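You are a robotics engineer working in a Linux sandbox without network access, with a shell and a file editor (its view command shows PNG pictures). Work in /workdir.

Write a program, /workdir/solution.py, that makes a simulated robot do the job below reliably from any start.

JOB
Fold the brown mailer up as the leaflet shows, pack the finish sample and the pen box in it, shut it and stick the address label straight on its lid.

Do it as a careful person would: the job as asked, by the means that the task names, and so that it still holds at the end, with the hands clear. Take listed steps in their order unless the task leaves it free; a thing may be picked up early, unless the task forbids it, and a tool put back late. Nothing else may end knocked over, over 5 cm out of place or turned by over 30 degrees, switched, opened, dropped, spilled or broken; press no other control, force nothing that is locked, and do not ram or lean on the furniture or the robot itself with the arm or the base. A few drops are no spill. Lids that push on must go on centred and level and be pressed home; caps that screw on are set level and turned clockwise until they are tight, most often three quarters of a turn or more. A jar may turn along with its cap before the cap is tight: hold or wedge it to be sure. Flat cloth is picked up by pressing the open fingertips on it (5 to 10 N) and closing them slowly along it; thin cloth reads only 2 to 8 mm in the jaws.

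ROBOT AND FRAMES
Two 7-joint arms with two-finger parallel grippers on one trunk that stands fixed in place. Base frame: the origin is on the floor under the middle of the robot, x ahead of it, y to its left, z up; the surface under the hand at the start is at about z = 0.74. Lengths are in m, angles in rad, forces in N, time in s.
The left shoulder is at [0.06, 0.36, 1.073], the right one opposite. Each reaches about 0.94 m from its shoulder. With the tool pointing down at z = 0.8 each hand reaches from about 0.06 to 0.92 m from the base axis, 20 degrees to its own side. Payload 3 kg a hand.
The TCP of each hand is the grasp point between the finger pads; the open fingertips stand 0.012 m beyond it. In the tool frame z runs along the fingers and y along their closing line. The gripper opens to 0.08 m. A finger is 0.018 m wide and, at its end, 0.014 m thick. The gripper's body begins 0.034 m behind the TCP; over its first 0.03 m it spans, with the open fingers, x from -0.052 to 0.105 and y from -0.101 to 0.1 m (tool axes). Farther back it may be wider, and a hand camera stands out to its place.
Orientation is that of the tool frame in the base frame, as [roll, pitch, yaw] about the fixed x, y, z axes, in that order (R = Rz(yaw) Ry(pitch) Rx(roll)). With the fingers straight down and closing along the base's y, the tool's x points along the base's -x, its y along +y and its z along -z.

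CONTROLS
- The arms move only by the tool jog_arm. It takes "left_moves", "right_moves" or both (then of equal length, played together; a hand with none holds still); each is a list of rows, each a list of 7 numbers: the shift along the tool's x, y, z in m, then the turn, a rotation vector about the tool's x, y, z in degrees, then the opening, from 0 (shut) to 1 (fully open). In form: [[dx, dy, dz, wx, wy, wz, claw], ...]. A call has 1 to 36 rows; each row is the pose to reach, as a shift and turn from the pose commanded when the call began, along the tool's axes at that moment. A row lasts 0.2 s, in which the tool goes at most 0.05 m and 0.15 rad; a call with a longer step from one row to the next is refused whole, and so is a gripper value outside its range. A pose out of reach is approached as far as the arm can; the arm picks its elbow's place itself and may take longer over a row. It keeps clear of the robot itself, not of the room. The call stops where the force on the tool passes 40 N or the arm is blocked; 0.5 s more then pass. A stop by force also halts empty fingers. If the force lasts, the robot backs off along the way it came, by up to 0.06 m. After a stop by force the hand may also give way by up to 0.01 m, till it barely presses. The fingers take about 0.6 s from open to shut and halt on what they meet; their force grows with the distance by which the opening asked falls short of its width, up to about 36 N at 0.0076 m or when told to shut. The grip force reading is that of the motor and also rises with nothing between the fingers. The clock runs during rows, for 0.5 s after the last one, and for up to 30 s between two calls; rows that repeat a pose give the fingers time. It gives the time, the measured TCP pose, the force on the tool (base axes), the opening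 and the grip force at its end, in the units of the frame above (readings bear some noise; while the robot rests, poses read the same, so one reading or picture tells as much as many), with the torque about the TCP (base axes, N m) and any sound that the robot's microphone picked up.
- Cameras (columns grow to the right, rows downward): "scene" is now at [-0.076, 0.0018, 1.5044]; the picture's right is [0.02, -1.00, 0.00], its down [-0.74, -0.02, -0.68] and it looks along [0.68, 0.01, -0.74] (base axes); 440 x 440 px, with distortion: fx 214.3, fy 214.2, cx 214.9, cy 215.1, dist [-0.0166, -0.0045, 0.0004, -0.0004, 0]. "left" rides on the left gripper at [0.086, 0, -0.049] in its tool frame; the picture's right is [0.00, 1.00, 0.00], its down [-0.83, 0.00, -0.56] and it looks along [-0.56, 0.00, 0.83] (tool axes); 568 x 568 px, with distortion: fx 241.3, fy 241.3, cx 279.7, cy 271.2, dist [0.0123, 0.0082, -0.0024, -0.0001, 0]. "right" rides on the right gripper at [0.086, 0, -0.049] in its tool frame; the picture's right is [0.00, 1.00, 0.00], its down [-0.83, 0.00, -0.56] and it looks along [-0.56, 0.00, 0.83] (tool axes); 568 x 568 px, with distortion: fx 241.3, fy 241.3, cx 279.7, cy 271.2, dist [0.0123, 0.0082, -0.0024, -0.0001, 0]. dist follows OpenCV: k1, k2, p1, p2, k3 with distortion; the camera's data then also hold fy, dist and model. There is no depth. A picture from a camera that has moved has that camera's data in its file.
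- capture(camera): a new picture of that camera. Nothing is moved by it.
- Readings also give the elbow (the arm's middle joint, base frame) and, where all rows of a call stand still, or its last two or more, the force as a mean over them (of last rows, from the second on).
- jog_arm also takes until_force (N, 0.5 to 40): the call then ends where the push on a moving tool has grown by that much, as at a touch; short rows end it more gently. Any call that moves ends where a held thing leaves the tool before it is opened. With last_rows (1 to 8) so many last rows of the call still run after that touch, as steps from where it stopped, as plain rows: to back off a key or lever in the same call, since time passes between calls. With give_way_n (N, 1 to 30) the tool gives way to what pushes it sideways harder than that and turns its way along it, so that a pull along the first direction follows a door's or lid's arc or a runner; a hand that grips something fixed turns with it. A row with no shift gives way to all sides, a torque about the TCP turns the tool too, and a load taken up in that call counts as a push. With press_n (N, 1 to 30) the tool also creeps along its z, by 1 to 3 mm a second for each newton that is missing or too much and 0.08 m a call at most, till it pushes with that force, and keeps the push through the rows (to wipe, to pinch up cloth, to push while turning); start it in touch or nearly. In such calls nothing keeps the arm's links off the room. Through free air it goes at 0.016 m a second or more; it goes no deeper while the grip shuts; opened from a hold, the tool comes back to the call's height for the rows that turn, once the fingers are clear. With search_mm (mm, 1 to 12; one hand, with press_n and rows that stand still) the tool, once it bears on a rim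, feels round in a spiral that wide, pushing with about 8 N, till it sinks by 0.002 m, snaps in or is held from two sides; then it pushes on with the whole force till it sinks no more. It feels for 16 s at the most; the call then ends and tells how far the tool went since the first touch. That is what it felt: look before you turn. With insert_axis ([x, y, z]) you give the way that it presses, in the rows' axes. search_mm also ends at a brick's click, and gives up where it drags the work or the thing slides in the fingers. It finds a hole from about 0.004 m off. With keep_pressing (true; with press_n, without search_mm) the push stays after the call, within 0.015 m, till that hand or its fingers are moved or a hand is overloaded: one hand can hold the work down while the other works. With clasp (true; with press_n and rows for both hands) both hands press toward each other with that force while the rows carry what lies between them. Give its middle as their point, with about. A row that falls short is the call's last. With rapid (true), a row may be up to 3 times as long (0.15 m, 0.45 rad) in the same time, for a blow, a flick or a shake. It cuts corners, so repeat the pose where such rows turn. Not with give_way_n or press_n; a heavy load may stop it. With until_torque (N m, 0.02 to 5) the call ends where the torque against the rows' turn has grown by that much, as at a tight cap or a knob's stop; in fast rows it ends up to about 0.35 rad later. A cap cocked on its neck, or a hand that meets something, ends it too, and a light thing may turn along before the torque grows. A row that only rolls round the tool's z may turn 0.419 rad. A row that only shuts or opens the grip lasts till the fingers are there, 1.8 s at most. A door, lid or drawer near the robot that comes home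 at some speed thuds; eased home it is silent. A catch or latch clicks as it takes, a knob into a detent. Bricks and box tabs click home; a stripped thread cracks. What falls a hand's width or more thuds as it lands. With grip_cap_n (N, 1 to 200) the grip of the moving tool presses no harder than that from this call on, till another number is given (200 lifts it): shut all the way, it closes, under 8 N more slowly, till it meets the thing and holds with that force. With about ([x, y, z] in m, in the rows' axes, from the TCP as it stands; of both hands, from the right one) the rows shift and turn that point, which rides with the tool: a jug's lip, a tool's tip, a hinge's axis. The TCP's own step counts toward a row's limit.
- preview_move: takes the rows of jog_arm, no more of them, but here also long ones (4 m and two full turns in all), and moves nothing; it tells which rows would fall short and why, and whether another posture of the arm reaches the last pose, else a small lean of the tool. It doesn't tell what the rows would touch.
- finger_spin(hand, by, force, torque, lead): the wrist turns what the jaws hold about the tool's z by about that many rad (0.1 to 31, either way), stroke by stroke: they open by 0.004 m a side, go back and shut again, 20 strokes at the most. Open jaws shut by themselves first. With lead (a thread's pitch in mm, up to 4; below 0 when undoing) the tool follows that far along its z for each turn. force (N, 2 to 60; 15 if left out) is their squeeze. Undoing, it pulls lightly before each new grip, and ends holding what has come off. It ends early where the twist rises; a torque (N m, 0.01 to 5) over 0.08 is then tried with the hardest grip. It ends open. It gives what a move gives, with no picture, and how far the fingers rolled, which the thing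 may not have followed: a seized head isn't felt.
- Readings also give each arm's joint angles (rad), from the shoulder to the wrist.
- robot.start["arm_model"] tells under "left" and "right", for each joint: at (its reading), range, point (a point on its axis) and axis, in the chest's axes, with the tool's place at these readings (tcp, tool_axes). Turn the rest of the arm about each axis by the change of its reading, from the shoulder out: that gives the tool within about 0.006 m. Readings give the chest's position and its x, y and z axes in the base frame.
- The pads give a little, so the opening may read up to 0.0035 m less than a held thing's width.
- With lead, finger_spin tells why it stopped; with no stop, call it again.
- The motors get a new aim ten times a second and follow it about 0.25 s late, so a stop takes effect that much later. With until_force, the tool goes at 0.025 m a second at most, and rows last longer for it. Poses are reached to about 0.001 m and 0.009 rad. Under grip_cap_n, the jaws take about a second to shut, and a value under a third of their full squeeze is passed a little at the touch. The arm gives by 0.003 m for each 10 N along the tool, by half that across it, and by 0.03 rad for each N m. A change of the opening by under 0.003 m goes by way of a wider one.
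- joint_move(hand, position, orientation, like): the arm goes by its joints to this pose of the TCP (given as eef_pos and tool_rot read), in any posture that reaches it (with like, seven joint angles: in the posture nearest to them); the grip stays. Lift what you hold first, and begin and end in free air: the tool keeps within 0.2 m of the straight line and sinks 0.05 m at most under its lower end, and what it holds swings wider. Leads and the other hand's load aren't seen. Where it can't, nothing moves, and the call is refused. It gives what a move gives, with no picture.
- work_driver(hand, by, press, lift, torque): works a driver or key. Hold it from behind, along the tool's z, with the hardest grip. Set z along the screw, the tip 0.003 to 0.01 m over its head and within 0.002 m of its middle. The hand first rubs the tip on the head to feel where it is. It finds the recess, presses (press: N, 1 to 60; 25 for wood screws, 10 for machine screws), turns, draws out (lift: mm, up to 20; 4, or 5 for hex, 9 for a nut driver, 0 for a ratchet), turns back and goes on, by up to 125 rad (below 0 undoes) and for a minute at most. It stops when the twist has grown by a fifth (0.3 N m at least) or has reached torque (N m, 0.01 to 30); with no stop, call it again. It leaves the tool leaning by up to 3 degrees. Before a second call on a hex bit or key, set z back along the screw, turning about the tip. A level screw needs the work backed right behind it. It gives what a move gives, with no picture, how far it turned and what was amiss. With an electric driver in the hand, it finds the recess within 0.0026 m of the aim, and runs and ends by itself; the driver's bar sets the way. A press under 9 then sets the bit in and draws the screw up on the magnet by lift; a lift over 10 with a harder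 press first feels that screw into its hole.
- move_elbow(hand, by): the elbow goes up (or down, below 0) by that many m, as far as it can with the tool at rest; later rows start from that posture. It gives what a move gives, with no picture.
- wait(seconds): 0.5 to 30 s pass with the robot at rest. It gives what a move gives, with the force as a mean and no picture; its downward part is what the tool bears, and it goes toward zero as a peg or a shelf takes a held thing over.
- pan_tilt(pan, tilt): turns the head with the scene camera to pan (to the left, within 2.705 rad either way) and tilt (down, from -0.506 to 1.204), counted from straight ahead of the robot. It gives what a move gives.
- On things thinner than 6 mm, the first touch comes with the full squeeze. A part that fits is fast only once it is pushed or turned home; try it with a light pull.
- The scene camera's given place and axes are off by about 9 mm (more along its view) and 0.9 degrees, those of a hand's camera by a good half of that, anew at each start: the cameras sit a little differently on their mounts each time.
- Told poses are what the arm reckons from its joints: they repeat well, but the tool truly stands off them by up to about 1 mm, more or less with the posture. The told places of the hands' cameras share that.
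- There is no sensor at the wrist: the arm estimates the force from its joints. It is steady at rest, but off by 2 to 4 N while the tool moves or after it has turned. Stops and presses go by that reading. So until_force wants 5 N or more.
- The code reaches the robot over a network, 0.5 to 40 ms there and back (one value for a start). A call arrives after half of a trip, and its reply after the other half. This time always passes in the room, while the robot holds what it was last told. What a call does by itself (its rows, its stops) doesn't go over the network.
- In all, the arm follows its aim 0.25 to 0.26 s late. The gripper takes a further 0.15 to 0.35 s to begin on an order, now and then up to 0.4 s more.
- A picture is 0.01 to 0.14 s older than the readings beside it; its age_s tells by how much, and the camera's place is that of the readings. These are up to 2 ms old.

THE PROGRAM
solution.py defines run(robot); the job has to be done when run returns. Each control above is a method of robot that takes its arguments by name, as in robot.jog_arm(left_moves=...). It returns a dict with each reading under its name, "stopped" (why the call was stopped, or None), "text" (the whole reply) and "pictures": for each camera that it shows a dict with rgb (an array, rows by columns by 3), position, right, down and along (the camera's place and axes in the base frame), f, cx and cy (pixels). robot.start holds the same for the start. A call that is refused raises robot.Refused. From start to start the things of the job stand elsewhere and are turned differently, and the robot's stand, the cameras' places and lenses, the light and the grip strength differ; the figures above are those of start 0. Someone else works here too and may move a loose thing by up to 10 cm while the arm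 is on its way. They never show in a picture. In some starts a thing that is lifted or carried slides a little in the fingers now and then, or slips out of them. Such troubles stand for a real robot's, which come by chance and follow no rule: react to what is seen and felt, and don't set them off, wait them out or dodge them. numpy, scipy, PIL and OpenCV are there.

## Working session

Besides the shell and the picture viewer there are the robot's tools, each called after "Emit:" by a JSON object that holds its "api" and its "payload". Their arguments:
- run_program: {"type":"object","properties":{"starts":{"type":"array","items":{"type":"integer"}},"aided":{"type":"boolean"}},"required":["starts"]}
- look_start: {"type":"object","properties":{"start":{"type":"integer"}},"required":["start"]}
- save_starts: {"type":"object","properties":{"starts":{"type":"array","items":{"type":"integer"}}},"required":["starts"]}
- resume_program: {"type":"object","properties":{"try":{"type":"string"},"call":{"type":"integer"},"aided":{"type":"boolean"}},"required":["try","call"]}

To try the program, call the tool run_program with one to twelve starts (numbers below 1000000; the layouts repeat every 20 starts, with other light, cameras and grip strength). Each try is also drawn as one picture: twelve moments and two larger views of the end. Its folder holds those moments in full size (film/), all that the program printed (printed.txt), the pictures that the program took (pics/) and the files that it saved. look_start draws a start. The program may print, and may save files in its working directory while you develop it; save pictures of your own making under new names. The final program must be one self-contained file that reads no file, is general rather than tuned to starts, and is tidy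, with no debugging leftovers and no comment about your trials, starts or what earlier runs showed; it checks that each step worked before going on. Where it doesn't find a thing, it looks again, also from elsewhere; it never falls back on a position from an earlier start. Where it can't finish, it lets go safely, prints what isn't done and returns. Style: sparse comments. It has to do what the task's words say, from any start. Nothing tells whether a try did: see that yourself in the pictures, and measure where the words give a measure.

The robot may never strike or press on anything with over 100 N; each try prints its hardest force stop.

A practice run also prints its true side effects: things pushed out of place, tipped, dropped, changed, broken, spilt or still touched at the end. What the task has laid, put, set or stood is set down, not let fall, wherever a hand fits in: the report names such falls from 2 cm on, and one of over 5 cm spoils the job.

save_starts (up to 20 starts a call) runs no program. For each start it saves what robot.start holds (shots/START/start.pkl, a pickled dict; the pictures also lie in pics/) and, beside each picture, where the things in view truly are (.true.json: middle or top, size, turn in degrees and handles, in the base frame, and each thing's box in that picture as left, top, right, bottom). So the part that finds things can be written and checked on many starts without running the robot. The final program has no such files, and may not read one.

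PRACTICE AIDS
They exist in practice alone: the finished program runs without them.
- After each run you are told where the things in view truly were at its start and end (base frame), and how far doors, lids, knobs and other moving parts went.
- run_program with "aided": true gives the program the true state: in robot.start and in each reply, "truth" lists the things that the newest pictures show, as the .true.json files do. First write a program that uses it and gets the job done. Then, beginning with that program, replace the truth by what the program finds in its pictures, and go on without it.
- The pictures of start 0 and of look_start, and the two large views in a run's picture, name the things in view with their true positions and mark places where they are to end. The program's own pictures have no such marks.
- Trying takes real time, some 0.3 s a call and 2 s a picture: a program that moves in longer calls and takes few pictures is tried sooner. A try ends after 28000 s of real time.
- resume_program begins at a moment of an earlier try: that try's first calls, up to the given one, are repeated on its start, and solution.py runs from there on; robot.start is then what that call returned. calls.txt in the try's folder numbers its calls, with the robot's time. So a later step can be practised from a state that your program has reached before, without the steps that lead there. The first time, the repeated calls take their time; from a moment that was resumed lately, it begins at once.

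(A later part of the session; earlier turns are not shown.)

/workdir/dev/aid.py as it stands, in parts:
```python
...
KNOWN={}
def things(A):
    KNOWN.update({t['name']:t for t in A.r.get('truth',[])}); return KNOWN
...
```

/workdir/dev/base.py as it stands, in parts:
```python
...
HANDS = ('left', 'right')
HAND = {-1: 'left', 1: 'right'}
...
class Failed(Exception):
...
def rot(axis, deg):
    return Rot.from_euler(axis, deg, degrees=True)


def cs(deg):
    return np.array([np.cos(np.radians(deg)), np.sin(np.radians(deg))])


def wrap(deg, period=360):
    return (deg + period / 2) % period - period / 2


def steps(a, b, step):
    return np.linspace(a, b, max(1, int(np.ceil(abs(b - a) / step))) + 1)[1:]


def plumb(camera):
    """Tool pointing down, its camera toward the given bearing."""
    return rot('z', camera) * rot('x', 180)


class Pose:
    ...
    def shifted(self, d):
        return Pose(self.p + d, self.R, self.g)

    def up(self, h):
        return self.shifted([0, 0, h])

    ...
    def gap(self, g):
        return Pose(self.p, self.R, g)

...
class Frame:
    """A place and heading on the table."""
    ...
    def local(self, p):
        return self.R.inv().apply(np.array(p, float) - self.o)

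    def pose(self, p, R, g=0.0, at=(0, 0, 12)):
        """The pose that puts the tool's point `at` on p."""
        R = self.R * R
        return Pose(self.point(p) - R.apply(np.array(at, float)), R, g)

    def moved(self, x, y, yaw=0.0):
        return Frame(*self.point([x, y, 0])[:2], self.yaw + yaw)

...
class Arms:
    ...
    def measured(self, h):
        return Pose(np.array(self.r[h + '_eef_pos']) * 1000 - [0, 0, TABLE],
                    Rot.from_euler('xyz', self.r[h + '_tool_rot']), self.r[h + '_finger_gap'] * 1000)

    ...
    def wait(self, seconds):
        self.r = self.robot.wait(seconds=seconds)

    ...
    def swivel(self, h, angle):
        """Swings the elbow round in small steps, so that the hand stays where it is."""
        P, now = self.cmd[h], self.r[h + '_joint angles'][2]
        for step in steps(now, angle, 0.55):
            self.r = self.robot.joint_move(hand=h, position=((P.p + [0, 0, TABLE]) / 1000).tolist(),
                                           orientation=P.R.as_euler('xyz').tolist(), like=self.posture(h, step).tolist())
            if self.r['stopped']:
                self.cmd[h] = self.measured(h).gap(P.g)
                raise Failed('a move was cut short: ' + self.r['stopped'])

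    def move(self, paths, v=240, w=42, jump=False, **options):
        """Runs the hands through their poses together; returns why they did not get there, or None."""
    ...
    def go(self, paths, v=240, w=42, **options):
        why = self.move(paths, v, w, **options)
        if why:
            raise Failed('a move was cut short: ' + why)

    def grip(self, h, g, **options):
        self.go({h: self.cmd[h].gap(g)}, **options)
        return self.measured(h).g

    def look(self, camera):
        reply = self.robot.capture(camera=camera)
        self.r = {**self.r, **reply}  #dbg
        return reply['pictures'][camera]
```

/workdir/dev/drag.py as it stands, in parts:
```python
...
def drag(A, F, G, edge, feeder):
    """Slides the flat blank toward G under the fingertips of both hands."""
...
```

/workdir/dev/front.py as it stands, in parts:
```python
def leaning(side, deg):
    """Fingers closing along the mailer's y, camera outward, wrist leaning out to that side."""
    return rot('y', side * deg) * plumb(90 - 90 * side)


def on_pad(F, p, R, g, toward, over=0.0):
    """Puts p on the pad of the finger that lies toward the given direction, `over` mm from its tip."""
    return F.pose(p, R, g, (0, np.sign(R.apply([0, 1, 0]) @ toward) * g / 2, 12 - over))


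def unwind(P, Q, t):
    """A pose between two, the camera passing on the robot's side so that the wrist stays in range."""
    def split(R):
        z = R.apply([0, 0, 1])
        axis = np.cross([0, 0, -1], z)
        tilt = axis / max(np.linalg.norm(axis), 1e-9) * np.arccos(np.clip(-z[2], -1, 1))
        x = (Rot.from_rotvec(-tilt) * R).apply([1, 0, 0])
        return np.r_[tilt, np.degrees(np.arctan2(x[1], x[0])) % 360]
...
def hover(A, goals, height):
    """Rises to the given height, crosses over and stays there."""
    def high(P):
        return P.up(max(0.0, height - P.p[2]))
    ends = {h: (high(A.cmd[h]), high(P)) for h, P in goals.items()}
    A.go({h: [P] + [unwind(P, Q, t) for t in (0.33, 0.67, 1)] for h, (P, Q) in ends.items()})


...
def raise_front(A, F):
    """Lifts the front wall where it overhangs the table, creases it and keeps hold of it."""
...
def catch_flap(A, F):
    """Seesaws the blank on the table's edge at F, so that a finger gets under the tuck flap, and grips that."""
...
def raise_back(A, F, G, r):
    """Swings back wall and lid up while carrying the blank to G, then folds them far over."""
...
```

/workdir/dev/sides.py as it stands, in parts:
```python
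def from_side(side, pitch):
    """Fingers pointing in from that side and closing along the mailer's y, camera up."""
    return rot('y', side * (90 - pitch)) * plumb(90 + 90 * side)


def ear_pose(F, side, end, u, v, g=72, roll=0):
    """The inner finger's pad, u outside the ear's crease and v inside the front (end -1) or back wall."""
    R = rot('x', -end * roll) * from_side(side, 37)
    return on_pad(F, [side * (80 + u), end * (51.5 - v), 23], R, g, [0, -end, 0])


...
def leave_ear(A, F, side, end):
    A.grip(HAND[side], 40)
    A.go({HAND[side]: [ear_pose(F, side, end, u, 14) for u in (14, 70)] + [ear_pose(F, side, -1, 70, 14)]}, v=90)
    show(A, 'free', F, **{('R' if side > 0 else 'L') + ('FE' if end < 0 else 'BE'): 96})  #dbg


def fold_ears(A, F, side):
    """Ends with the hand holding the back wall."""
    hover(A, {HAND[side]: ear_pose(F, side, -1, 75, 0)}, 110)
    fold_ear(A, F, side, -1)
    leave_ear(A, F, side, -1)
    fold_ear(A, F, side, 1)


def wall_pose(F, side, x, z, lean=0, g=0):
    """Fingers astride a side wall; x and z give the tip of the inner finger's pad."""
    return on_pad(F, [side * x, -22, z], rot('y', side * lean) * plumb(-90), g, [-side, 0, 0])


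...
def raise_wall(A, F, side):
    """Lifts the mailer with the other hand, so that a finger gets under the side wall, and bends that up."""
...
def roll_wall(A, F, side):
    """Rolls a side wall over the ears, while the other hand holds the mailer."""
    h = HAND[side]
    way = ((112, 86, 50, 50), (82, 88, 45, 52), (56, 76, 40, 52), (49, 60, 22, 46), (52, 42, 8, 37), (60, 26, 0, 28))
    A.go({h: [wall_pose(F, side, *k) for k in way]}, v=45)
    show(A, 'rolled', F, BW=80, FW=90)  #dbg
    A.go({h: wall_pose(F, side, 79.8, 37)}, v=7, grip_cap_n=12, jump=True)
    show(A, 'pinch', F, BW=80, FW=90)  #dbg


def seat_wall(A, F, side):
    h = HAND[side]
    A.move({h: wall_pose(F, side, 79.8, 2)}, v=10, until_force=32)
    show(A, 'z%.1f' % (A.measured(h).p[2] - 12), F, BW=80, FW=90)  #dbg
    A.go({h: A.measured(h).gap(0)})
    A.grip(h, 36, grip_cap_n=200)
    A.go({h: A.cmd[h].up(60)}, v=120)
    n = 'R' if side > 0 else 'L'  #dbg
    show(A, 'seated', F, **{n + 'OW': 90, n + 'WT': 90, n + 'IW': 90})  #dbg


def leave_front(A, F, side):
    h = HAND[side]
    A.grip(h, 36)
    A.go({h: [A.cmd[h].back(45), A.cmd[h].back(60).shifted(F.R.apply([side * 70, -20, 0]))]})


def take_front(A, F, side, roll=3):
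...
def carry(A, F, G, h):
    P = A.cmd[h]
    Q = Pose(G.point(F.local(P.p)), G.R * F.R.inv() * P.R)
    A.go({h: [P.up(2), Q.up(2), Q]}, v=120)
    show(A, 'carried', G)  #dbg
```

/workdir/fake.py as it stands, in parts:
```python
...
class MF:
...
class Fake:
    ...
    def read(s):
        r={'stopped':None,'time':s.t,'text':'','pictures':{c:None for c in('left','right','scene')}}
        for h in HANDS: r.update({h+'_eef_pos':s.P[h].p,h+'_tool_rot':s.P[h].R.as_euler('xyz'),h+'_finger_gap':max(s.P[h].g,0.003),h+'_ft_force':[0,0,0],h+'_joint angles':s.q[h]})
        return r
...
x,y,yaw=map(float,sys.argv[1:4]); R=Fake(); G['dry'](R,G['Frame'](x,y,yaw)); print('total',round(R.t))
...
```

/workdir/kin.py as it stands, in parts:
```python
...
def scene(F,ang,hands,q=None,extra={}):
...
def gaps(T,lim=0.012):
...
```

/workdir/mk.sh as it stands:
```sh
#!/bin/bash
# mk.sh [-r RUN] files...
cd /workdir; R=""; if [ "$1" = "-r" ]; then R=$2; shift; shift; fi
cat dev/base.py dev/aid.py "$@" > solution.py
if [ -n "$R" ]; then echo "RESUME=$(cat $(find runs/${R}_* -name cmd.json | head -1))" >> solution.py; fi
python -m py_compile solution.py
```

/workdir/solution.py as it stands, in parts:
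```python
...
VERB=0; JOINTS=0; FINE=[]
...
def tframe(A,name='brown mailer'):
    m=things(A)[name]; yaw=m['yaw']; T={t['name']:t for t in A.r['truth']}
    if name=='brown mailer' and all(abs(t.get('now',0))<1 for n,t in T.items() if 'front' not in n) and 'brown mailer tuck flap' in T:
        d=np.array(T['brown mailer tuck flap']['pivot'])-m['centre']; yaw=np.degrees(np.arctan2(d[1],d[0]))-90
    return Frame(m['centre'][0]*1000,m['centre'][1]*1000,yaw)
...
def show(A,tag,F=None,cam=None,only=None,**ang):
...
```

```bash
cd /workdir && python - <<'E'
s=open('dev/sides.py').read()
s=s.replace("""    A.go({h: wall_pose(F, side, 79.8, 37)}, v=7, grip_cap_n=12, jump=True)
""","""    A.go({h: wall_pose(F, side, 79.8, 36)}, v=7, grip_cap_n=14, jump=True)
    A.wait(1)
    show(A, 'shut', F, BW=80, FW=90)  #dbg
    A.move({h: wall_pose(F, side, 79.8, 18)}, v=8, until_force=6)
    A.go({h: A.cmd[h].up(-1.5)})
""")
s=s.replace("""    hover(A, {HAND[side]: ear_pose(F, side, -1, 75, 0)}, 110)
""","""    hover(A, {HAND[side]: ear_pose(F, side, -1, 75, 0)}, 110)
    A.swivel(HAND[side], 0)
""")
open('dev/sides.py','w').write(s)
s=open('dev/base.py').read()
s=s.replace("        for step in steps(now, angle, 0.55):","        for step in steps(now, angle, 0.55) if abs(now - angle) > 0.2 else ():")
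open('dev/base.py','w').write(s)
E
cat > dev/e1.py <<'E'
EDGE=243
SWING=Frame(440,125,-62)
def park(A,I,T):
    R=plumb(0 if abs(wrap(I.yaw-150))<90 else 180); P=I.pose([0,0,5],R,80); Q=Pose([*T,P.p[2]+0.5],P.R,0)
    hover(A,{'left':P},70); A.go({'left':P},v=120); A.grip('left',0); hover(A,{'left':Q},60); A.go({'left':Q},v=60); A.grip('left',80); A.go({'left':A.cmd['left'].up(50)})
def locate(A,F):
    if 'truth' not in A.r: return F
    if not any(t['name']=='brown mailer' for t in A.r['truth']): A.look('scene')
    T=tframe(A); d=F.local(T.o)
    if abs(d[:2]).max()>1.5: print('located %.1f %.1f'%(d[0],d[1]))
    if abs(wrap(T.yaw-F.yaw))>5 or abs(d[:2]).max()>15: raise Failed('lost')
    return F.moved(d[0],d[1])
def work(): return Frame(np.clip(EDGE+227,430,480),125,-90)
def s0(A): raise_front(A,locate(A,Frame(EDGE+72,80,-88)))
def s1(A): F=Frame(EDGE+8,80,-90); r=catch_flap(A,F); raise_back(A,F,SWING,r)
def s2(A):
    G=work(); A.go({'left':G.pose([-200,-40,200],plumb(-135)),'right':A.cmd['right'].up(100)}); A.go({'right':Pose(A.cmd['right'].p,plumb(-90),44),'left':G.pose([-200,-40,120],plumb(-135))}); A.swivel('right',-0.2); A.swivel('left',0)
    F=locate(A,SWING); take_front(A,F,1,18); carry(A,F,G,'right')
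def s3(A): G=locate(A,work()); fold_ears(A,G,-1); leave_ear(A,G,-1,1); raise_wall(A,G,-1)
def s4(A): G=locate(A,work()); roll_wall(A,G,-1); leave_front(A,G,1); fold_ears(A,G,1)
def s5(A): G=locate(A,work()); seat_wall(A,G,-1)
def s6(A):
    G=locate(A,work()); take_front(A,G,-1); leave_ear(A,G,1,1); H=G.moved(-80,0); carry(A,G,H,'left'); H=locate(A,H)
    raise_wall(A,H,1); H=locate(A,H); roll_wall(A,H,1); seat_wall(A,H,1)
def stages(A,a,b):
    for i in range(a,b+1): print('== s%d t=%.1f'%(i,A.r['time'])); globals()['s%d'%i](A)
def trial(robot):
    global VERB; VERB=1; A=Arms(robot)
    if robot.start['time']==0:
        F=tframe(A); feeder=Frame(469,-252,-100); G=Frame(EDGE+72,80,-90)
        park(A,tframe(A,'pen box'),(680,400)); park(A,tframe(A,'finish sample'),(600,480))
        for i in range(5):
            if np.linalg.norm(F.o-G.o)<8 and abs(wrap(F.yaw-G.yaw))<3: break
            drag(A,F,G,EDGE,feeder); A.look('scene'); F=tframe(A); show(A,'now',G)
    stages(A,*STAGES)
def dry(robot,F):
    global touch_down,fork,EDGE
    touch_down=lambda A,h,d:28 if h=='right' else 23; fork=lambda A,h:A.grip(h,0)
    EDGE=F.o[0]; robot.extra={"feeder":(F.o[1]/1000,-.250,-100),"leaflet":(EDGE/1000+.572,.008,-94)}
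    stages(Arms(robot),0,STAGES[1])
E
cat > go.sh <<'E'
#!/bin/bash
# go.sh RUN first last : builds solution.py for resuming RUN at stage `first`, prints the call number
cd /workdir; ./mk.sh -r $1 dev/drag.py dev/front.py dev/sides.py $(ls dev/pack.py dev/close.py dev/label.py 2>/dev/null) dev/e1.py $4; echo "STAGES=($2,$3)" >> solution.py
t=$(grep "^== s$2 " runs/$1_*/printed.txt | sed 's/.*t=//'); [ -n "$t" ] && grep " $t s" runs/$1_*/calls.txt || tail -4 runs/$1_*/calls.txt
E
chmod +x go.sh; python - <<'E'
s=open('/workdir/dev/sides.py').read()
s=s.replace("""    A.go({h: A.measured(h).gap(0)})
""","""    if A.measured(h).p[2] - 12 > 16.8:
        raise Failed('the side wall did not click home')
    A.go({h: A.measured(h).gap(0)})
""")
open('/workdir/dev/sides.py','w').write(s)
E
./go.sh 061 2 6; grep -n " 13[3-7]\.. s" runs/061*/calls.txt
```

```text
133 240.3 s jog_arm
134 240.3 s capture
135 240.3 s capture
136 240.3 s capture
69:69 134.2 s jog_arm
70:70 135.3 s jog_arm
71:71 135.3 s capture
72:72 136.7 s jog_arm
```

Emit:
{"api": "resume_program", "payload": {"try": "061_start16", "call": 71, "aided": true}}

```text
start 16: the program ran to its end; ended at 295 s after 98 calls; force stops 0; side effects: parcel front is still touched; picture: runs/062_start16/film.png
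truly, at the start (base frame, m): brown mailer middle [0.455, 0.114, 0.741], turned -66.0 degrees; finish sample middle [0.369, 0.372, 0.748], turned 56.0 degrees; brown mailer inside top [0.458, 0.116, 0.743], turned -66.0 degrees; pen box middle [0.522, 0.359, 0.748], turned -124.0 degrees; address label middle [0.426, -0.245, 0.815], turned -100.0 degrees; leaflet middle [0.815, 0.008, 0.873], turned -94.0 degrees; brown mailer left lid wing middle [0.563, 0.265, 0.741], turned to 0.0 degrees (shut 90.0, open 0.0); brown mailer left back ear middle [0.485, 0.24, 0.741], turned to 0.0 degrees (shut 90.0, open 0.0); brown mailer right inner wall middle [0.528, -0.048, 0.741], turned to -0.0 degrees (shut 90.0, open 0.0); brown mailer left inner wall middle [0.382, 0.276, 0.741], turned to -0.0 degrees (shut 90.0, open 0.0); brown mailer right back ear middle [0.569, 0.053, 0.741], turned to 0.0 degrees (shut 90.0, open 0.0); brown mailer right wall top middle [0.514, -0.019, 0.741], turned to -0.0 degrees (shut 90.0, open 0.0); brown mailer right lid wing middle [0.64, 0.094, 0.741], turned to 0.0 degrees (shut 90.0, open 0.0); brown mailer left wall top middle [0.395, 0.247, 0.741], turned to -0.0 degrees (shut 90.0, open 0.0); brown mailer right outer wall middle [0.501, 0.011, 0.741], turned to -0.0 degrees (shut 90.0, open 0.0); brown mailer left outer wall middle [0.408, 0.217, 0.741], turned to -0.0 degrees (shut 90.0, open 0.0)
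truly, at the end (base frame, m): brown mailer middle [0.474, 0.212, 0.742], turned -90.0 degrees; brown mailer inside top [0.478, 0.212, 0.743], turned -90.0 degrees; pen box middle [0.68, 0.401, 0.748], turned -124.0 degrees; brown mailer right wall top middle [0.475, 0.131, 0.801], turned to 90.1 degrees (shut 90.0, open 0.0); brown mailer left front ear middle [0.444, 0.292, 0.771], turned to 89.4 degrees (shut 90.0, open 0.0); brown mailer right front ear middle [0.444, 0.131, 0.771], turned to 89.4 degrees (shut 90.0, open 0.0); brown mailer right inner wall middle [0.474, 0.135, 0.772], turned to 89.2 degrees (shut 90.0, open 0.0); brown mailer front wall middle [0.421, 0.212, 0.771], turned to 87.2 degrees (shut 90.0, open 0.0); brown mailer right outer wall middle [0.474, 0.128, 0.771], turned to 89.5 degrees (shut 90.0, open 0.0); brown mailer left wall top middle [0.474, 0.292, 0.801], turned to 84.2 degrees (shut 90.0, open 0.0); brown mailer left inner wall middle [0.474, 0.288, 0.773], turned to 95.1 degrees (shut 90.0, open 0.0); brown mailer left outer wall middle [0.474, 0.295, 0.771], turned to 89.5 degrees (shut 90.0, open 0.0); brown mailer right lid wing middle [0.524, 0.118, 0.85], turned to 1.4 degrees (shut 90.0, open 0.0); brown mailer right back ear middle [0.504, 0.131, 0.77], turned to 89.4 degrees (shut 90.0, open 0.0); brown mailer left back ear middle [0.504, 0.292, 0.77], turned to 89.4 degrees (shut 90.0, open 0.0); brown mailer lid middle [0.524, 0.212, 0.85], turned to 5.7 degrees (shut 90.0, open 0.0)
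truly, parts that move: brown mailer left lid wing turns from 90 (shut) to 0 (open) degrees: 0 at the start, 0 to 2.5 on the way, 1.3 at the end; brown mailer left back ear turns from 90 (shut) to 0 (open) degrees: 0 at the start, -1.1 to 172 on the way, 89.4 at the end; brown mailer right inner wall turns from 90 (shut) to 0 (open) degrees: -0 at the start, -0 to 108 on the way, 89.2 at the end; brown mailer left inner wall turns from 90 (shut) to 0 (open) degrees: -0 at the start, -0 to 121.6 on the way, 95.1 at the end; brown mailer right back ear turns from 90 (shut) to 0 (open) degrees: 0 at the start, -7.8 to 172 on the way, 89.4 at the end; brown mailer right wall top turns from 90 (shut) to 0 (open) degrees: -0 at the start, -0.5 to 97.9 on the way, 90.1 at the end; brown mailer right lid wing turns from 90 (shut) to 0 (open) degrees: 0 at the start, 0 to 2.8 on the way, 1.4 at the end; brown mailer left wall top turns from 90 (shut) to 0 (open) degrees: -0 at the start, -0 to 86 on the way, 84.2 at the end
.3
rolled t=208 M(-1 0 2) 0/0 BW=76 FW=87 LFE=92 LIW=96 LOW=89 LWT=61 l(2 -4 4|28.7) r(-1 2 -1|2.6)
shut t=212 M(-4 0 6) 0/3 BW=77 FW=87 LBE=90 LFE=90 LIW=115 LWT=56 l(2 -1 -1|13.5) r(-1 1 1|2.6)
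STOP 213.3 stopped in row 6 (left hand): the force on the tool changed by as much as was asked; the c [] []
pinch t=214 M(-2 0 3) 0/1 BW=78 FW=87 LIW=122 l(0 -2 2|9.6) r(1 2 -1|2.6)
behind t=224 M(0 0 5) 0/0 LIW=120 LWT=59 l(-3 -2 1|8.9) r(1 -1 -8|71.6)
half t=225 M(-1 2 4) 1/0 RFE=16 l(-3 -1 -1|8.9) r(3 -3 -7|71.6)
in t=227 M(-1 -1 4) 0/1 RFE=137 l(-3 -1 1|8.9) r(2 0 -6|71.9)
pinch t=230 M(-2 1 4) 1/1 RFE=172 l(-3 -2 1|8.9) r(5 -1 -8|3.6)
free t=233 M(-1 0 4) 0/1 BW=80 RFE=94 l(0 -3 0|8.9) r(2 1 -8|71.6)
behind t=235 M(-1 0 4) 0/1  l(1 -2 0|8.9) r(2 -1 -7|71.6)
half t=236 M(-1 -1 3) 0/1 RBE=25 l(0 -4 1|8.9) r(4 0 -7|71.6)
in t=238 M(-1 0 4) 0/0 RBE=132 RLW=2 l(-2 -5 0|8.9) r(5 0 -7|71.9)
pinch t=240 M(-1 -1 4) -1/2 RBE=172 l(-4 -4 0|8.9) r(5 3 -4|4.0)e(2 0 1/1)
== s5 t=240.3
STOP 243.6 stopped in row 14 (left hand): the force on the tool changed by as much as was asked; the  [] []
z16.0 t=244 M(0 0 3) -1/1 BW=87 FW=85 LIW=94 LWT=86 l(-1 -1 2|9.2) r(2 -1 -7|4.0) heard: click
seated t=246 M(-1 3 3) -3/1 LIW=95 LOW=90 LWT=84 l(3 2 -1|36.3) r(2 -1 -7|3.6)
== s6 t=246.5
located -2.0 3.0
taken t=256 M(-1 -1 3) -2/1 FW=87 l(5 1 1|2.6) r(-2 0 -8|3.6)
free t=261 M(-4 1 3) 0/1  RBE? l(1 2 -1|2.6) r(2 0 -8|71.6)
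carried t=263 M(-3 1 3) 0/1  l(2 2 2|2.6) r(2 1 -9|71.6)
located -3.0 1.0
beside t=267 M(0 0 3) 0/1  l(0 2 0|2.6) r(2 -1 -5|77.5)
under t=269 M(4 -1 35) 0/8 FW=83 RBE=103 l(1 2 -2|2.6) r(1 -1 -4|77.5)
down t=271 M(-1 0 4) 0/1 FW=87 RIW=6 ROW=32 RWT=7 l(1 2 3|2.6) r(1 0 -6|77.9)
up t=272 M(-1 0 3) 0/1  ROW? l(1 4 1|2.6) r(2 -1 -5|77.5)
over t=275 M(-2 0 2) 0/0 RBE=98 RFE=96 RIW=28 ROW=91 RWT=97 BW? l(0 2 -2|2.6) r(2 0 -2|49.5)e(-1 2 -0/0)
off t=278 M(-1 0 2) 0/0 RFE=89 RIW=12 ROW=46 RWT=47 l(2 3 0|2.6) r(1 -1 -4|0.0)
rolled t=283 M(0 0 2) 0/0 FW=87 RBE=89 RIW=57 ROW=89 RWT=98 BW? l(3 3 0|2.6) r(-1 1 -2|28.7)e(-1 2 -0/1)
shut t=286 M(2 0 6) 0/3 FW=87 RIW=108 RWT=70 BW? l(2 1 2|2.6) r(2 1 -7|10.2)e(0 2 -1/1)
STOP 288.8 stopped in row 9 (right hand): the force on the tool changed by as much as was asked; the  [] []
pinch t=290 M(-1 0 2) 0/0 FW=87 RIW=105 RWT=75 BW? l(2 2 -1|2.6) r(0 0 4|9.2)
z15.8 t=292 M(-1 0 2) 0/0 FW=87 RIW=90 RWT=90 BW? l(2 4 -2|2.6) r(6 -4 29|9.2)e(-1 2 14/0) heard: click
seated t=295 M(-1 0 2) 0/0 RIW=89 ROW=90 RWT=90 l(2 2 -2|2.6) r(0 0 -1|36.3)
```

```bash
cd /workdir && ls runs/062*/film; cat mont.py; tail -3 runs/062*/calls.txt; python - <<'E'
import cv2,glob
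im=cv2.imread(glob.glob('/workdir/runs/062*/film.png')[0]); cv2.imwrite('/workdir/pics/a.png',im[600:,100:1180])
E
```

```text
00_40s.png
01_59s.png
02_73s.png
03_93s.png
04_106s.png
05_130s.png
06_143s.png
07_172s.png
08_192s.png
09_225s.png
10_251s.png
11_295s.png
import sys,glob
from PIL import Image,ImageDraw
def mont(f,cols=3,size=568,out='pics/a.png'):
    rows=(len(f)+cols-1)//cols
    W=Image.new('RGB',(size*cols,size*rows))
    for i,x in enumerate(f):
        im=Image.open(x)
        if 'scene' not in x and '/pics/' in x: im=im.rotate(180)
        im=im.resize((size,size),Image.LANCZOS); ImageDraw.Draw(im).text((4,4),x.split('/')[-1],fill=(255,255,0))
        W.paste(im,((i%cols)*size,(i//cols)*size))
    W.save(out)
if __name__=='__main__':
    f=sorted(glob.glob(f'runs/{sys.argv[1]}*/pics/*.png')); f=[x for x in f if '/000_' not in x]
    print(len(f))
    if len(sys.argv)>2: f=eval('f[%s]'%sys.argv[2])
    mont(f,int(sys.argv[3]) if len(sys.argv)>3 else 3,int(sys.argv[4]) if len(sys.argv)>4 else 568, sys.argv[5] if len(sys.argv)>5 else 'pics/a.png')
167 293.1 s jog_arm
168 294.2 s jog_arm
169 295.3 s jog_arm
```

View /workdir/pics/a.png

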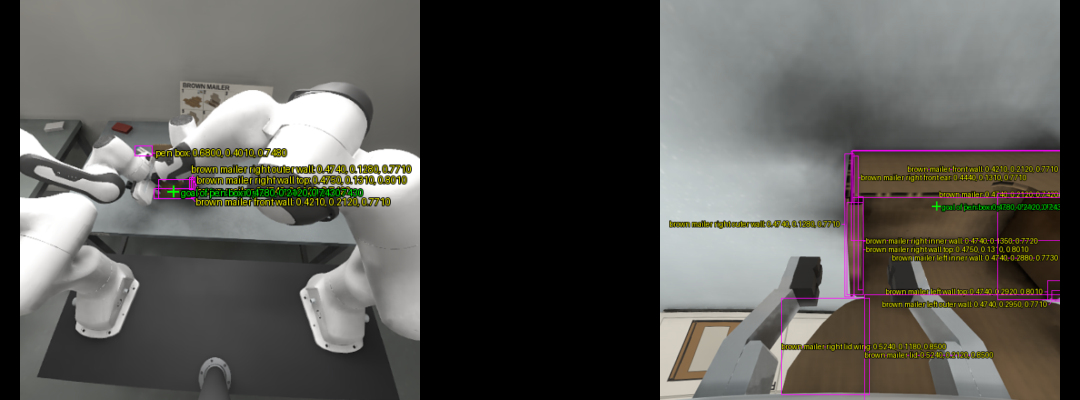

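```bash
cd /workdir && cat > dev/pack.py <<'E'
def item_grip(I, name, g=0.0):
    """The hand on an item that lies at I; its camera looks along the item's x."""
    if name == 'pen box':
        return I.pose([-34, 0, 8], rot('y', -30) * plumb(0), g)
    return I.pose([-15, 0, 7], plumb(0), g)


def pack(A, F, I, name):
    h = 'left'
    if abs(wrap(I.yaw - 200)) > 90:
        I = I.moved(0, 0, 180)
    P = item_grip(I, name, 80)
    hover(A, {h: P}, 110)
    A.go({h: P.up(20)})
    A.go({h: P}, v=50)
    width = A.grip(h, 0)
    goal, lift = (F.moved(-12, 5, 28), 25) if name == 'pen box' else (F.moved(-12, 3, -90), 11)
    if name != 'pen box':
        P, goal = P, goal.moved(30, 0)
    Q = item_grip(goal, name).up(lift)
    front = F.R.apply([0, -70, 0])
    hover(A, {h: Q.shifted(front + F.R.apply([-150, -30, 0]))}, 110)
    hover(A, {h: Q.shifted(front)}, 110)
    hover(A, {h: Q}, 110)
    show(A, 'above', F, h)  #dbg
    A.go({h: Q}, v=50)
    show(A, 'in', F)  #dbg
    A.grip(h, width + 12)
    A.go({h: [A.cmd[h].up(70), A.cmd[h].up(80).shifted(front), A.cmd[h].up(80).shifted(front + F.R.apply([-150, -30, 0]))]})
    show(A, 'packed', F)  #dbg


E
python - <<'E'
s=open('/workdir/dev/pack.py').read()
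s=s.replace("I.pose([-15, 0, 7]","I.pose([15, 0, 7]").replace("""    if name != 'pen box':
        P, goal = P, goal.moved(30, 0)
""","")
open('/workdir/dev/pack.py','w').write(s)
E
cat > dev/close.py <<'E'
HINGE = np.array([0, 53, 60.7])


def wing_grip(F, side, angle, g=0):
    u, v = 44 * cs(angle)
    return F.pose(HINGE + [side * (72 + u), -v - 2, 58], rot('z', -side * angle) * leaning(side, 10), g)


def wing_pose(F, side, u, v, g, lid=88):
    """The inner finger's pad, u outside the wing's crease and v inside the lid, which stands open by `lid`."""
    R = rot('x', 90 - lid)
    return on_pad(F, HINGE + R.apply([side * (72 + u), -v, 62]), R * from_side(side, 25), g, [0, -1, -1])


def both(pose, F, *rows):
    return {HAND[side]: [pose(F, side, *row) for row in rows] for side in HAND}


def crease_wings(A, F):
    grips = {HAND[side]: wing_grip(F, side, 0, 40) for side in HAND}
    hover(A, {HAND[side]: grips[HAND[side]].shifted(F.R.apply([side * 70, -60, 0])) for side in HAND}, 180)
    hover(A, grips, 180)
    for h in HANDS:
        A.swivel(h, 0)
    A.go(grips, v=100)
    A.go(both(wing_grip, F, (0,)))
    show(A, 'wings', F, L=2)  #dbg
    for side in HAND:
        A.go({HAND[side]: [wing_grip(F, side, a) for a in steps(0, 100, 10)]})
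        show(A, 'spun', F, **{'LR'[side > 0] + 'LW': 100})  #dbg
        A.go({HAND[side]: [wing_grip(F, side, a) for a in steps(100, 48, 10)]})
        show(A, 'back', F, **{'LR'[side > 0] + 'LW': 48})  #dbg
    A.go(both(wing_grip, F, (48, 26)))
    A.go({h: A.cmd[h].up(40) for h in HANDS}, v=100)
    A.go({HAND[side]: A.cmd[HAND[side]].shifted(F.R.apply([side * 70, 0, 0])) for side in HAND})
    show(A, 'creased', F, LLW=50, RLW=50)  #dbg


def fold_wings(A, F):
    hover(A, {HAND[side]: wing_pose(F, side, 80, 20, 36) for side in HAND}, 0)
    A.go(both(wing_pose, F, (50, 20, 36)))
    show(A, 'beside', F)  #dbg
    A.go(both(wing_pose, F, (0, 23, 36), (-15, 25, 36)), v=40)
    show(A, 'in', F, LLW=122, RLW=122)  #dbg
    A.go(both(wing_pose, F, (-15, 1, 0)), v=30)
    A.wait(0.5)
    show(A, 'pinch', F, LLW=172, RLW=172)  #dbg
    leave_wing(A, F, 1, 88)


def leave_wing(A, F, side, lid):
    h = HAND[side]
    A.go({h: [wing_pose(F, side, *k, lid) for k in ((-14, 24, 30), (2, 26, 34))]}, v=20)
    A.go({h: wing_pose(F, side, 70, 26, 34, lid)})
    show(A, 'free', F, **{'LR'[side > 0] + 'LW': 95})  #dbg


def on_lid(lid, s):
    """A point (y, z) on the lid's outer face, s from its hinge."""
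    return HINGE[1:] + s * cs(180 - lid) + 1.5 * cs(90 - lid)


def on_flap(lid, flap, r):
    return HINGE[1:] + 99.5 * cs(180 - lid) + r * cs(180 - lid + flap) + 1.5 * cs(90 - lid + flap)


def roof(F, lid, flap, r, s):
    """One fingertip on the tuck flap and the other on the lid."""
    front, rear = on_flap(lid, flap, r), on_lid(lid, s)
    y, z = rear - front
    return F.pose([12, *(front + rear) / 2], rot('x', np.degrees(np.arctan2(z, y))) * plumb(0), np.hypot(y, z))


def bend_flap(A, F):
    def pushing(flap):
        return on_pad(F, [12, *on_flap(60, flap, 44) + [14, 0]], plumb(0), 46, [0, -1, 0])
    A.go({'left': [wing_pose(F, -1, -15, 1, 0, lid) for lid in steps(88, 60, 7)]})
    show(A, 'tilted', F, L=32)  #dbg
    hover(A, {'right': pushing(-25).shifted(F.R.apply([130, 0, 0]))}, 235)
    hover(A, {'right': pushing(-25)}, 235)
    A.go({'right': [pushing(a) for a in steps(-40, 50, 15)]}, v=60)
    show(A, 'f50', F, TF=50)  #dbg
    A.go({'right': roof(F, 60, 112, 36, 60)}, v=40)
    show(A, 'roof', F, 'left', TF=112)  #dbg
    leave_wing(A, F, -1, 60)


def tuck(A, F):
    for k in ((48, 112, 36, 58), (36, 112, 35, 54), (25, 110, 31, 52)):
        A.go({'right': roof(F, *k)}, v=30)
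        show(A, k[0], F, L=92 - k[0], TF=k[1])  #dbg
    def pressing(lid, lean, g):
        return on_pad(F, [12, *on_lid(lid, 52)], rot('x', lean) * plumb(0), g, [0, 1, 0])
    A.go({'right': pressing(21, 15, 70)}, v=6, w=8)
    show(A, 'let', F, 'left', L=71, TF=104)  #dbg
    A.go({'right': pressing(8, 0, 70)}, v=20)
    show(A, 'l8', F, L=84, TF=96)  #dbg
    A.move({'right': pressing(0, 0, 70).up(-12)}, v=10, until_force=18)
    show(A, 'home z%.1f' % (A.measured('right').p[2] - 12), F, L=90, TF=90)  #dbg
    A.go({'right': A.cmd['right'].up(60)}, v=60)
    show(A, 'shut', F, 'left')  #dbg


E
python - <<'E'
s=open('/workdir/dev/e1.py').read()
s=s.replace("def stages(","""def item(A,n):
    if 'truth' not in A.r: return Frame(680,400,-124) if n=='pen box' else Frame(600,480,56)
    A.look('scene'); things(A)
    return tframe(A,n) if n in KNOWN else Frame(680,401,-124) if n=='pen box' else Frame(600,481,56)
def s7(A):
    H=locate(A,work().moved(-85,0)); G=work().moved(15,0)
    A.go({'right':A.cmd['right'].up(60).shifted([0,-280,0])}); carry(A,H,G,'left'); leave_front(A,G,-1)
    for n in ('finish sample','pen box'): G=locate(A,G); pack(A,G,item(A,n),n)
def s8(A): crease_wings(A,locate(A,work().moved(15,0)))
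def s9(A): fold_wings(A,locate(A,work().moved(15,0)))
def s10(A): bend_flap(A,locate(A,work().moved(15,0)))
def s11(A): tuck(A,locate(A,work().moved(15,0)))
def stages(""")
open('/workdir/dev/e1.py','w').write(s)
E
./go.sh 062 7 11; python fake.py 243 469 0 -q -v 2>&1 | sed -n '/== s7/,$p' | sed 's/ *\[/[/g; s/  */ /g' | cut -c1-220
```

```text
166 292.4 s jog_arm
167 293.1 s jog_arm
168 294.2 s jog_arm
169 295.3 s jog_arm
== s7 t=234.3
carried t=238 n=13 l.tip+/FW=-4@12 l.fin+/FW=4@12[ 0.26 0.26 0.27 2.61 1.45 0.28 -2.47][ 1.25 0.08 -0.74 2.6 0.12 0.48 0.4 ]
above t=252 n=50 left near j4[ 0.61 0.18 -0.07 2.52 0.03 0.44 0.52][ 1.25 0.08 -0.74 2.6 0.12 0.48 0.4 ]
in t=254 n=8 l.body/RWT=2@7 l.body/LWT=2@7 l.body/RIW=3@7 l.body/LOW=3@7 l.body/LIW=3@7 l.body/ROW=4@7[ 0.6 0.41 -0.05 2.48 0.08 0.25 0.48][ 1.25 0.08 -0.74 2.6 0.12 0.48 0.4 ]
packed t=257 n=9 left near j4 l.body/RWT=2@0 l.body/LWT=2@0 l.body/RIW=3@0 l.body/LOW=3@0 l.body/LIW=3@0 l.body/ROW=4@0[ 0.49 -0.17 -0.24 3. -0.13 0.31 0.38][ 1.25 0.08 -0.74 2.6 0.12 0.48 0.4 ]
above t=268 n=37 left near j4[ 0.82 0.15 -0.28 2.58 1.74 0.3 0.94][ 1.25 0.08 -0.74 2.6 0.12 0.48 0.4 ]
in t=270 n=7 l.body/LLW=-6@6 l.fin-/LIW=-3@6 l.fin-/LWT=-3@6 l.sbox/LWT=0@6 l.sbox/LOW=1@6 l.body/LWT=2@6[ 0.81 0.37 -0.28 2.49 2.02 0.39 0.66][ 1.25 0.08 -0.74 2.6 0.12 0.48 0.4 ]
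packed t=273 n=9 left near j4 l.body/LLW=-6@0 l.fin-/LIW=-6@0 l.fin-/LWT=-6@0 l.fin+/FW=-3@0 l.fin-/LOW=-1@0 l.sbox/LWT=0@0[ 0.61 -0.28 -0.45 3.03 1.42 0.29 0.85][ 1.25 0.08 -0.74 2.6 0.12 0.48 0.4 ]
== s8 t=272.9
wings t=297 n=112 left UNREACH j4 0.008@1 r.fin-/RLW=4@111 l.fin+/LLW=4@111[-1.44 -1.5 1.56 2.37 1.65 1.64 -2.24][ 0.62 0.36 0.01 2.18 0.28 0.51 -1.17]
spun t=302 n=20 r.fin-/RLW=4@0[-1.09 -1.19 1.67 2.51 1.46 1.04 -0.26][ 0.62 0.36 0.01 2.18 0.28 0.51 -1.17]
back t=305 n=12 l.fin+/LLW=4@11 r.fin-/RLW=4@0[-1.24 -0.96 1.67 2.53 1.46 0.98 -1.36][ 0.62 0.36 0.01 2.18 0.28 0.51 -1.17]
spun t=309 n=20 l.body/r.body=-1@17 l.fore/r.j6=0@18 l.fin+/LLW=4@0 l.body/r.pilot=11@17 l.pilot/r.body=13@17[-1.24 -0.96 1.67 2.53 1.46 0.98 -1.36][ 1.34 0.42 -0.54 2.18 0.13 0.5 0.91]
back t=312 n=12 l.body/r.body=-1@2 r.fin-/RLW=4@11 l.fin+/LLW=4@0 l.fore/r.j6=7@0 l.body/r.pilot=11@1 l.pilot/r.body=13@1[-1.24 -0.96 1.67 2.53 1.46 0.98 -1.36][ 0.96 0.32 -0.23 2.3 0.2 0.36 -0.17]
creased t=315 n=5[-1.27 -0.9 1.5 2.59 1.32 1.01 -1.46][ 0.92 0.13 -0.3 2.45 0.14 0.41 -0.24]
== s9 t=314.6
beside t=320 n=20[-2.15 -0.75 2.01 2.36 1.67 1.77 0.38][ 0.53 0.42 -0.12 2.26 1.77 1.03 0.49]
in t=322 n=9 r.tip+/L=-9@7 l.tip-/L=-9@7 r.fin+/RLW=-4@8 l.fin-/LLW=-4@8 r.fin+/L=-2@8 l.fin-/L=-2@8[-1.95 -0.78 1.98 2.4 1.82 1.75 0.46][ 0.58 0.47 -0.04 2.17 1.85 0.94 0.51]
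pinch t=323 n=1 l.fin-/L=0@0 r.fin+/RLW=5@0 l.fin-/LLW=5@0 r.fin+/L=5@0[-1.95 -0.79 1.98 2.38 1.83 1.76 0.47][ 0.58 0.48 -0.04 2.15 1.84 0.94 0.52]
free t=326 n=9 r.tip+/L=-4@4 l.fin-/L=0@0 r.fin+/L=0@2 l.fin-/LLW=5@0[-1.95 -0.79 1.98 2.38 1.83 1.76 0.47][ 0.47 0.39 -0.09 2.3 1.74 1.04 0.46]
== s10 t=325.9
tilted t=327 n=4 l.fin-/LLW=2@3 l.fin-/L=2@3[-1.83 -0.76 1.95 2.58 2.07 1.72 -0.06][ 0.47 0.39 -0.09 2.3 1.74 1.04 0.46]
f50 t=336 n=39 l.fin-/LLW=2@0 l.fin-/L=2@0[-1.83 -0.76 1.95 2.58 2.07 1.72 -0.06][ 0.8 0.4 0.05 1.97 -0.03 0.77 -0.71]
roof t=338 n=6 r.tip-/L=-11@3 r.fin-/L=-0@5 l.fin-/LLW=2@0 l.fin-/L=2@0 l.fin+/TF=6@5[-1.83 -0.76 1.95 2.58 2.07 1.72 -0.06][ 0.73 0.52 0.09 1.88 0.07 0.84 -0.81]
free t=341 n=9 r.tip-/L=-8@0 l.tip-/L=-7@4 l.fin-/L=-1@2 r.fin-/L=-0@0[-2.04 -0.85 1.92 2.57 1.91 1.89 -0.16][ 0.73 0.52 0.09 1.88 0.07 0.84 -0.81]
== s11 t=341.0
48 t=342 n=3 r.fin-/L=1@2[-2.04 -0.85 1.92 2.57 1.91 1.89 -0.16][ 0.84 0.48 0.02 2.02 -0.07 0.62 -0.66]
36 t=343 n=3 r.fin-/L=4@2[-2.04 -0.85 1.92 2.57 1.91 1.89 -0.16][ 0.94 0.48 -0.07 2.09 -0.21 0.48 -0.51]
25 t=344 n=3[-2.04 -0.85 1.92 2.57 1.91 1.89 -0.16][ 1.03 0.5 -0.16 2.13 -0.32 0.39 -0.39]
let t=347 n=12[-2.04 -0.85 1.92 2.57 1.91 1.89 -0.16][ 1.07 0.5 -0.18 2.15 -0.36 0.36 -0.33]
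l8 t=348 n=2[-2.04 -0.85 1.92 2.57 1.91 1.89 -0.16][ 0.8 0.52 0.08 2.05 -0.07 0.57 -0.64]
home z50.2 t=351 n=10 r.fin-/L=-2@9[-2.04 -0.85 1.92 2.57 1.91 1.89 -0.16][ 0.81 0.56 0.07 2.05 -0.08 0.54 -0.64]
shut t=352 n=5 r.tip-/L=-10@0[-2.04 -0.85 1.92 2.57 1.91 1.89 -0.16][ 0.8 0.43 0.09 2.06 -0.06 0.65 -0.65]
total 352
```

```bash
cd /workdir && cat > t6.py <<'E'
import sys,itertools
src=open('fake.py').read().split("if __name__")[0]; exec(src)
globals().update({k:v for k,v in G.items() if k not in globals()})
F=Frame(470,110,-90); ang=dict(FW=86,BW=86.5,L=5.5,**{s+n:90 for s in 'LR' for n in('OW','WT','IW','FE','BE')})
out=[]
for x,y,yaw,off,lean in itertools.product((-12,-6,0),(0,3),(26,30,34,38),(28,34,40),(25,30,35,40)):
    half=55*np.sin(np.radians(yaw))+13*np.cos(np.radians(yaw))
    I=F.moved(x,y,yaw); P=I.pose([-off,0,8+28],rot('y',-lean)*plumb(0),33)
    g=gaps(scene(MF(F),ang,{'left':Pose(P.p/1000+[0,0,.74],P.R,P.g/1000)}))
    g['front','']=y-half+44; g['back','']=50-y-half
    k=sorted(g,key=g.get)[:3]; out.append((round(g[k[0]],1),x,y,yaw,off,lean,[(a,b,round(g[a,b])) for a,b in k]))
for o in sorted(out,key=lambda o:-o[0])[:8]: print(o)
E
python t6.py
```

```text
(-5.8, -12, 3, 38, 28, 30, [('l.body', 'LLW', -6), ('l.fin+', 'FW', -6), ('l.fin-', 'LWT', -4)])
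(-5.8, -6, 3, 38, 28, 30, [('l.body', 'LLW', -6), ('l.fin+', 'FW', -6), ('l.sbox', 'LOW', -3)])
(-5.8, 0, 3, 38, 28, 30, [('l.body', 'LLW', -6), ('l.fin+', 'FW', -6), ('l.sbox', 'LOW', -5)])
(-6.1, -12, 0, 38, 28, 25, [('l.body', 'LLW', -6), ('l.fin+', 'FW', -6), ('l.fin-', 'LIW', -1)])
(-6.1, -6, 0, 38, 28, 25, [('l.body', 'LLW', -6), ('l.fin+', 'FW', -6), ('front', '', 0)])
(-6.1, 0, 0, 38, 28, 25, [('l.body', 'LLW', -6), ('l.fin+', 'FW', -6), ('front', '', 0)])
(-6.2, -12, 3, 38, 34, 25, [('l.fin+', 'FW', -6), ('l.body', 'LLW', -5), ('l.fin-', 'LIW', -5)])
(-6.2, -6, 3, 38, 34, 25, [('l.fin+', 'FW', -6), ('l.body', 'LLW', -5), ('l.fin-', 'LIW', 0)])
```

```bash
cd /workdir && sed -i 's/8+28\]/8+33]/; s/product(.*):/product((-20,-14,-8,0),(-3,0,3),(22,26,30,34,38),(22,28,34,40),(30,36,42,48)):/' t6.py && python t6.py
```

```text
(-3.7, -20, -3, 38, 22, 30, [('l.body', 'LLW', -4), ('l.fin+', 'FW', -4), ('front', '', -3)])
(-3.7, -14, -3, 38, 22, 30, [('l.body', 'LLW', -4), ('l.fin+', 'FW', -4), ('front', '', -3)])
(-3.7, -8, -3, 38, 22, 30, [('l.body', 'LLW', -4), ('l.fin+', 'FW', -4), ('front', '', -3)])
(-3.7, 0, -3, 38, 22, 30, [('l.body', 'LLW', -4), ('l.fin+', 'FW', -4), ('front', '', -3)])
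(-4.0, -14, 0, 38, 22, 36, [('l.fin+', 'FW', -4), ('l.body', 'LLW', -3), ('l.sbox', 'LOW', -2)])
(-4.0, -14, 0, 38, 28, 30, [('l.fin+', 'FW', -4), ('l.body', 'LLW', -3), ('l.fin-', 'LWT', -1)])
(-4.0, -8, 0, 38, 28, 30, [('l.fin+', 'FW', -4), ('l.body', 'LLW', -3), ('front', '', 0)])
(-4.0, 0, 0, 38, 28, 30, [('l.fin+', 'FW', -4), ('l.body', 'LLW', -3), ('front', '', 0)])
```

```bash
cd /workdir && cat > dev/pack.py <<'E'
def facing(I):
    """The same place, its x pointing where the left hand's camera can stand."""
    return I.moved(0, 0, 180) if abs(wrap(I.yaw - 200)) > 90 else I


def pick(A, P):
    hover(A, {'left': P}, 90)
    A.go({'left': P.up(24)})
    A.go({'left': P}, v=50)
    return A.grip('left', 0)


def set_down(A, P, width):
    A.go({'left': P.up(10)}, v=100)
    A.go({'left': P}, v=20)
    A.grip('left', width + 14)
    A.go({'left': A.cmd['left'].up(70)}, v=150)


def stack(A, sample, pen):
    width = pick(A, facing(pen).pose([0, 0, 6], plumb(0), 60))
    P = facing(facing(sample).moved(-20, 0, 90)).pose([0, 0, 24], plumb(0))
    hover(A, {'left': P}, 70)
    set_down(A, P, width)


def pack(A, F, sample):
    width = pick(A, facing(sample).pose([15, 0, 7], plumb(0), 80))
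    P = F.pose([0, -11, 18], plumb(-90))
    aside = F.R.apply([-190, -15, 0])
    A.go({'left': A.cmd['left'].up(85)}, v=100)
    A.go({'left': [unwind(A.cmd['left'], P.up(62).shifted(aside), t) for t in (0.5, 1)] + [P.up(62).shifted(F.R.apply([0, -15, 0]))]}, v=150)
    show(A, 'above', F, 'left')  #dbg
    A.go({'left': [P.up(h).shifted(F.R.apply([0, -4, 0])) for h in (60, 25)]}, v=60)
    set_down(A, P, width)
    show(A, 'packed', F, 'left')  #dbg


E
python - <<'E'
s=open('/workdir/dev/e1.py').read()
s=s.replace("for n in ('finish sample','pen box'): G=locate(A,G); pack(A,G,item(A,n),n)","S=item(A,'finish sample'); A.go({'left':A.cmd['left'].shifted([60,90,0])}); stack(A,S,item(A,'pen box')); pack(A,locate(A,G),S)")
open('/workdir/dev/e1.py','w').write(s)
s=open('/workdir/dev/close.py').read()
s=s.replace("""    hover(A, {HAND[side]: grips[HAND[side]].shifted(F.R.apply([side * 70, -60, 0])) for side in HAND}, 180)
    hover(A, grips, 180)
""","""    hover(A, {HAND[side]: F.pose([side * 170, -20, 100], plumb(-90), 40) for side in HAND}, 0)
    hover(A, {HAND[side]: grips[HAND[side]].shifted(F.R.apply([side * 80, 0, 50])) for side in HAND}, 0)
    hover(A, grips, 180)
""")
open('/workdir/dev/close.py','w').write(s)
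E
./go.sh 062 7 11 >/dev/null; python fake.py 243 469 0 -q -v 2>&1 | sed -n '/== s7/,/== s11/p' | sed 's/ *\[/[/g; s/  */ /g' | cut -c1-220
```

```text
== s7 t=234.3
carried t=238 n=13 l.tip+/FW=-4@12 l.fin+/FW=4@12[ 0.26 0.26 0.27 2.61 1.45 0.28 -2.47][ 1.25 0.08 -0.74 2.6 0.12 0.48 0.4 ]
above t=265 n=92[ 0.88 0.23 -0.28 2.53 0.16 0.39 0.46][ 1.25 0.08 -0.74 2.6 0.12 0.48 0.4 ]
packed t=270 n=12 l.body/LIW=0@7 l.body/RWT=2@7 l.body/LWT=2@7 l.body/ROW=3@7 l.body/RIW=3@7 l.body/LOW=3@7[ 0.89 0.23 -0.31 2.49 0.17 0.43 0.44][ 1.25 0.08 -0.74 2.6 0.12 0.48 0.4 ]
== s8 t=270.2
wings t=284 n=58 l.fin+/LLW=4@57 r.fin-/RLW=4@57[ 0.25 0.15 0.01 2.49 0.37 0.48 -1.63][ 0.62 0.36 0.01 2.18 0.28 0.51 -1.17]
spun t=289 n=20 r.fin-/RLW=4@0[ 0.65 0.09 -0.24 2.64 -0.27 0.29 0.85][ 0.62 0.36 0.01 2.18 0.28 0.51 -1.17]
back t=292 n=12 l.fin+/LLW=0@11 r.fin-/RLW=4@0[ 0.41 0.08 -0.06 2.66 0.28 0.25 -0.64][ 0.62 0.36 0.01 2.18 0.28 0.51 -1.17]
spun t=296 n=20 l.body/r.body=-1@17 l.fin+/LLW=0@0 l.body/r.pilot=11@17 l.pilot/r.body=13@17[ 0.41 0.08 -0.06 2.66 0.28 0.25 -0.64][ 1.34 0.42 -0.54 2.18 0.13 0.5 0.91]
back t=299 n=12 l.body/r.body=-1@2 l.fin+/LLW=0@0 r.fin-/RLW=4@11 l.body/r.pilot=11@1 l.pilot/r.body=13@1[ 0.41 0.08 -0.06 2.66 0.28 0.25 -0.64][ 0.96 0.32 -0.23 2.3 0.2 0.36 -0.17]
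creased t=302 n=5[ 0.34 -0.09 -0.17 2.71 0.21 0.38 -0.75][ 0.92 0.13 -0.3 2.45 0.14 0.41 -0.24]
== s9 t=301.6
beside t=307 n=20[ 0.19 0.36 -0.28 2.36 1.38 1.29 0.4 ][ 0.53 0.42 -0.12 2.26 1.77 1.03 0.49]
in t=309 n=9 l.tip-/L=-9@7 r.tip+/L=-9@7 l.fin-/LLW=-4@8 r.fin+/RLW=-4@8 l.fin-/L=-2@8 r.fin+/L=-2@8[ 0.27 0.34 -0.21 2.39 1.5 1.2 0.42][ 0.58 0.47 -0.04 2.17 1.85 0.94 0.51]
pinch t=310 n=1 l.fin-/LLW=5@0 r.fin+/RLW=5@0 l.fin-/L=5@0 r.fin+/L=5@0[ 0.27 0.35 -0.21 2.37 1.49 1.2 0.42][ 0.58 0.48 -0.04 2.15 1.84 0.94 0.52]
free t=313 n=9 r.tip+/L=-4@4 r.fin+/L=0@2 l.fin-/LLW=5@0 l.fin-/L=5@0[ 0.27 0.35 -0.21 2.37 1.49 1.2 0.42][ 0.47 0.39 -0.09 2.3 1.74 1.04 0.46]
== s10 t=312.9
tilted t=314 n=4 l.fin-/LLW=2@3 l.fin-/L=2@3[ 0.26 0.3 -0.18 2.54 1.77 1.17 -0.23][ 0.47 0.39 -0.09 2.3 1.74 1.04 0.46]
f50 t=323 n=39 l.fin-/LLW=2@0 l.fin-/L=2@0[ 0.26 0.3 -0.18 2.54 1.77 1.17 -0.23][ 0.8 0.4 0.05 1.97 -0.03 0.77 -0.71]
roof t=325 n=6 r.tip-/L=-11@3 r.fin-/L=-0@5 l.fin-/LLW=2@0 l.fin-/L=2@0 l.fin+/TF=6@5[ 0.26 0.3 -0.18 2.54 1.77 1.17 -0.23][ 0.73 0.52 0.09 1.88 0.07 0.84 -0.81]
free t=328 n=9 r.tip-/L=-8@0 l.tip-/L=-7@4 l.fin-/L=-1@2 r.fin-/L=-0@0[ 0.14 0.31 -0.29 2.55 1.57 1.27 -0.25][ 0.73 0.52 0.09 1.88 0.07 0.84 -0.81]
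== s11 t=328.0
```

```bash
cd /workdir && sed -i 's/steps(100, 48, 10)/steps(100, 40, 10)/; s/(48, 26)/(40, 30)/' dev/close.py && sed -i 's/\[0, -11, 18\]/[0, -11, 19]/' dev/pack.py && ./go.sh 062 7 11
```

```text
166 292.4 s jog_arm
167 293.1 s jog_arm
168 294.2 s jog_arm
169 295.3 s jog_arm
```

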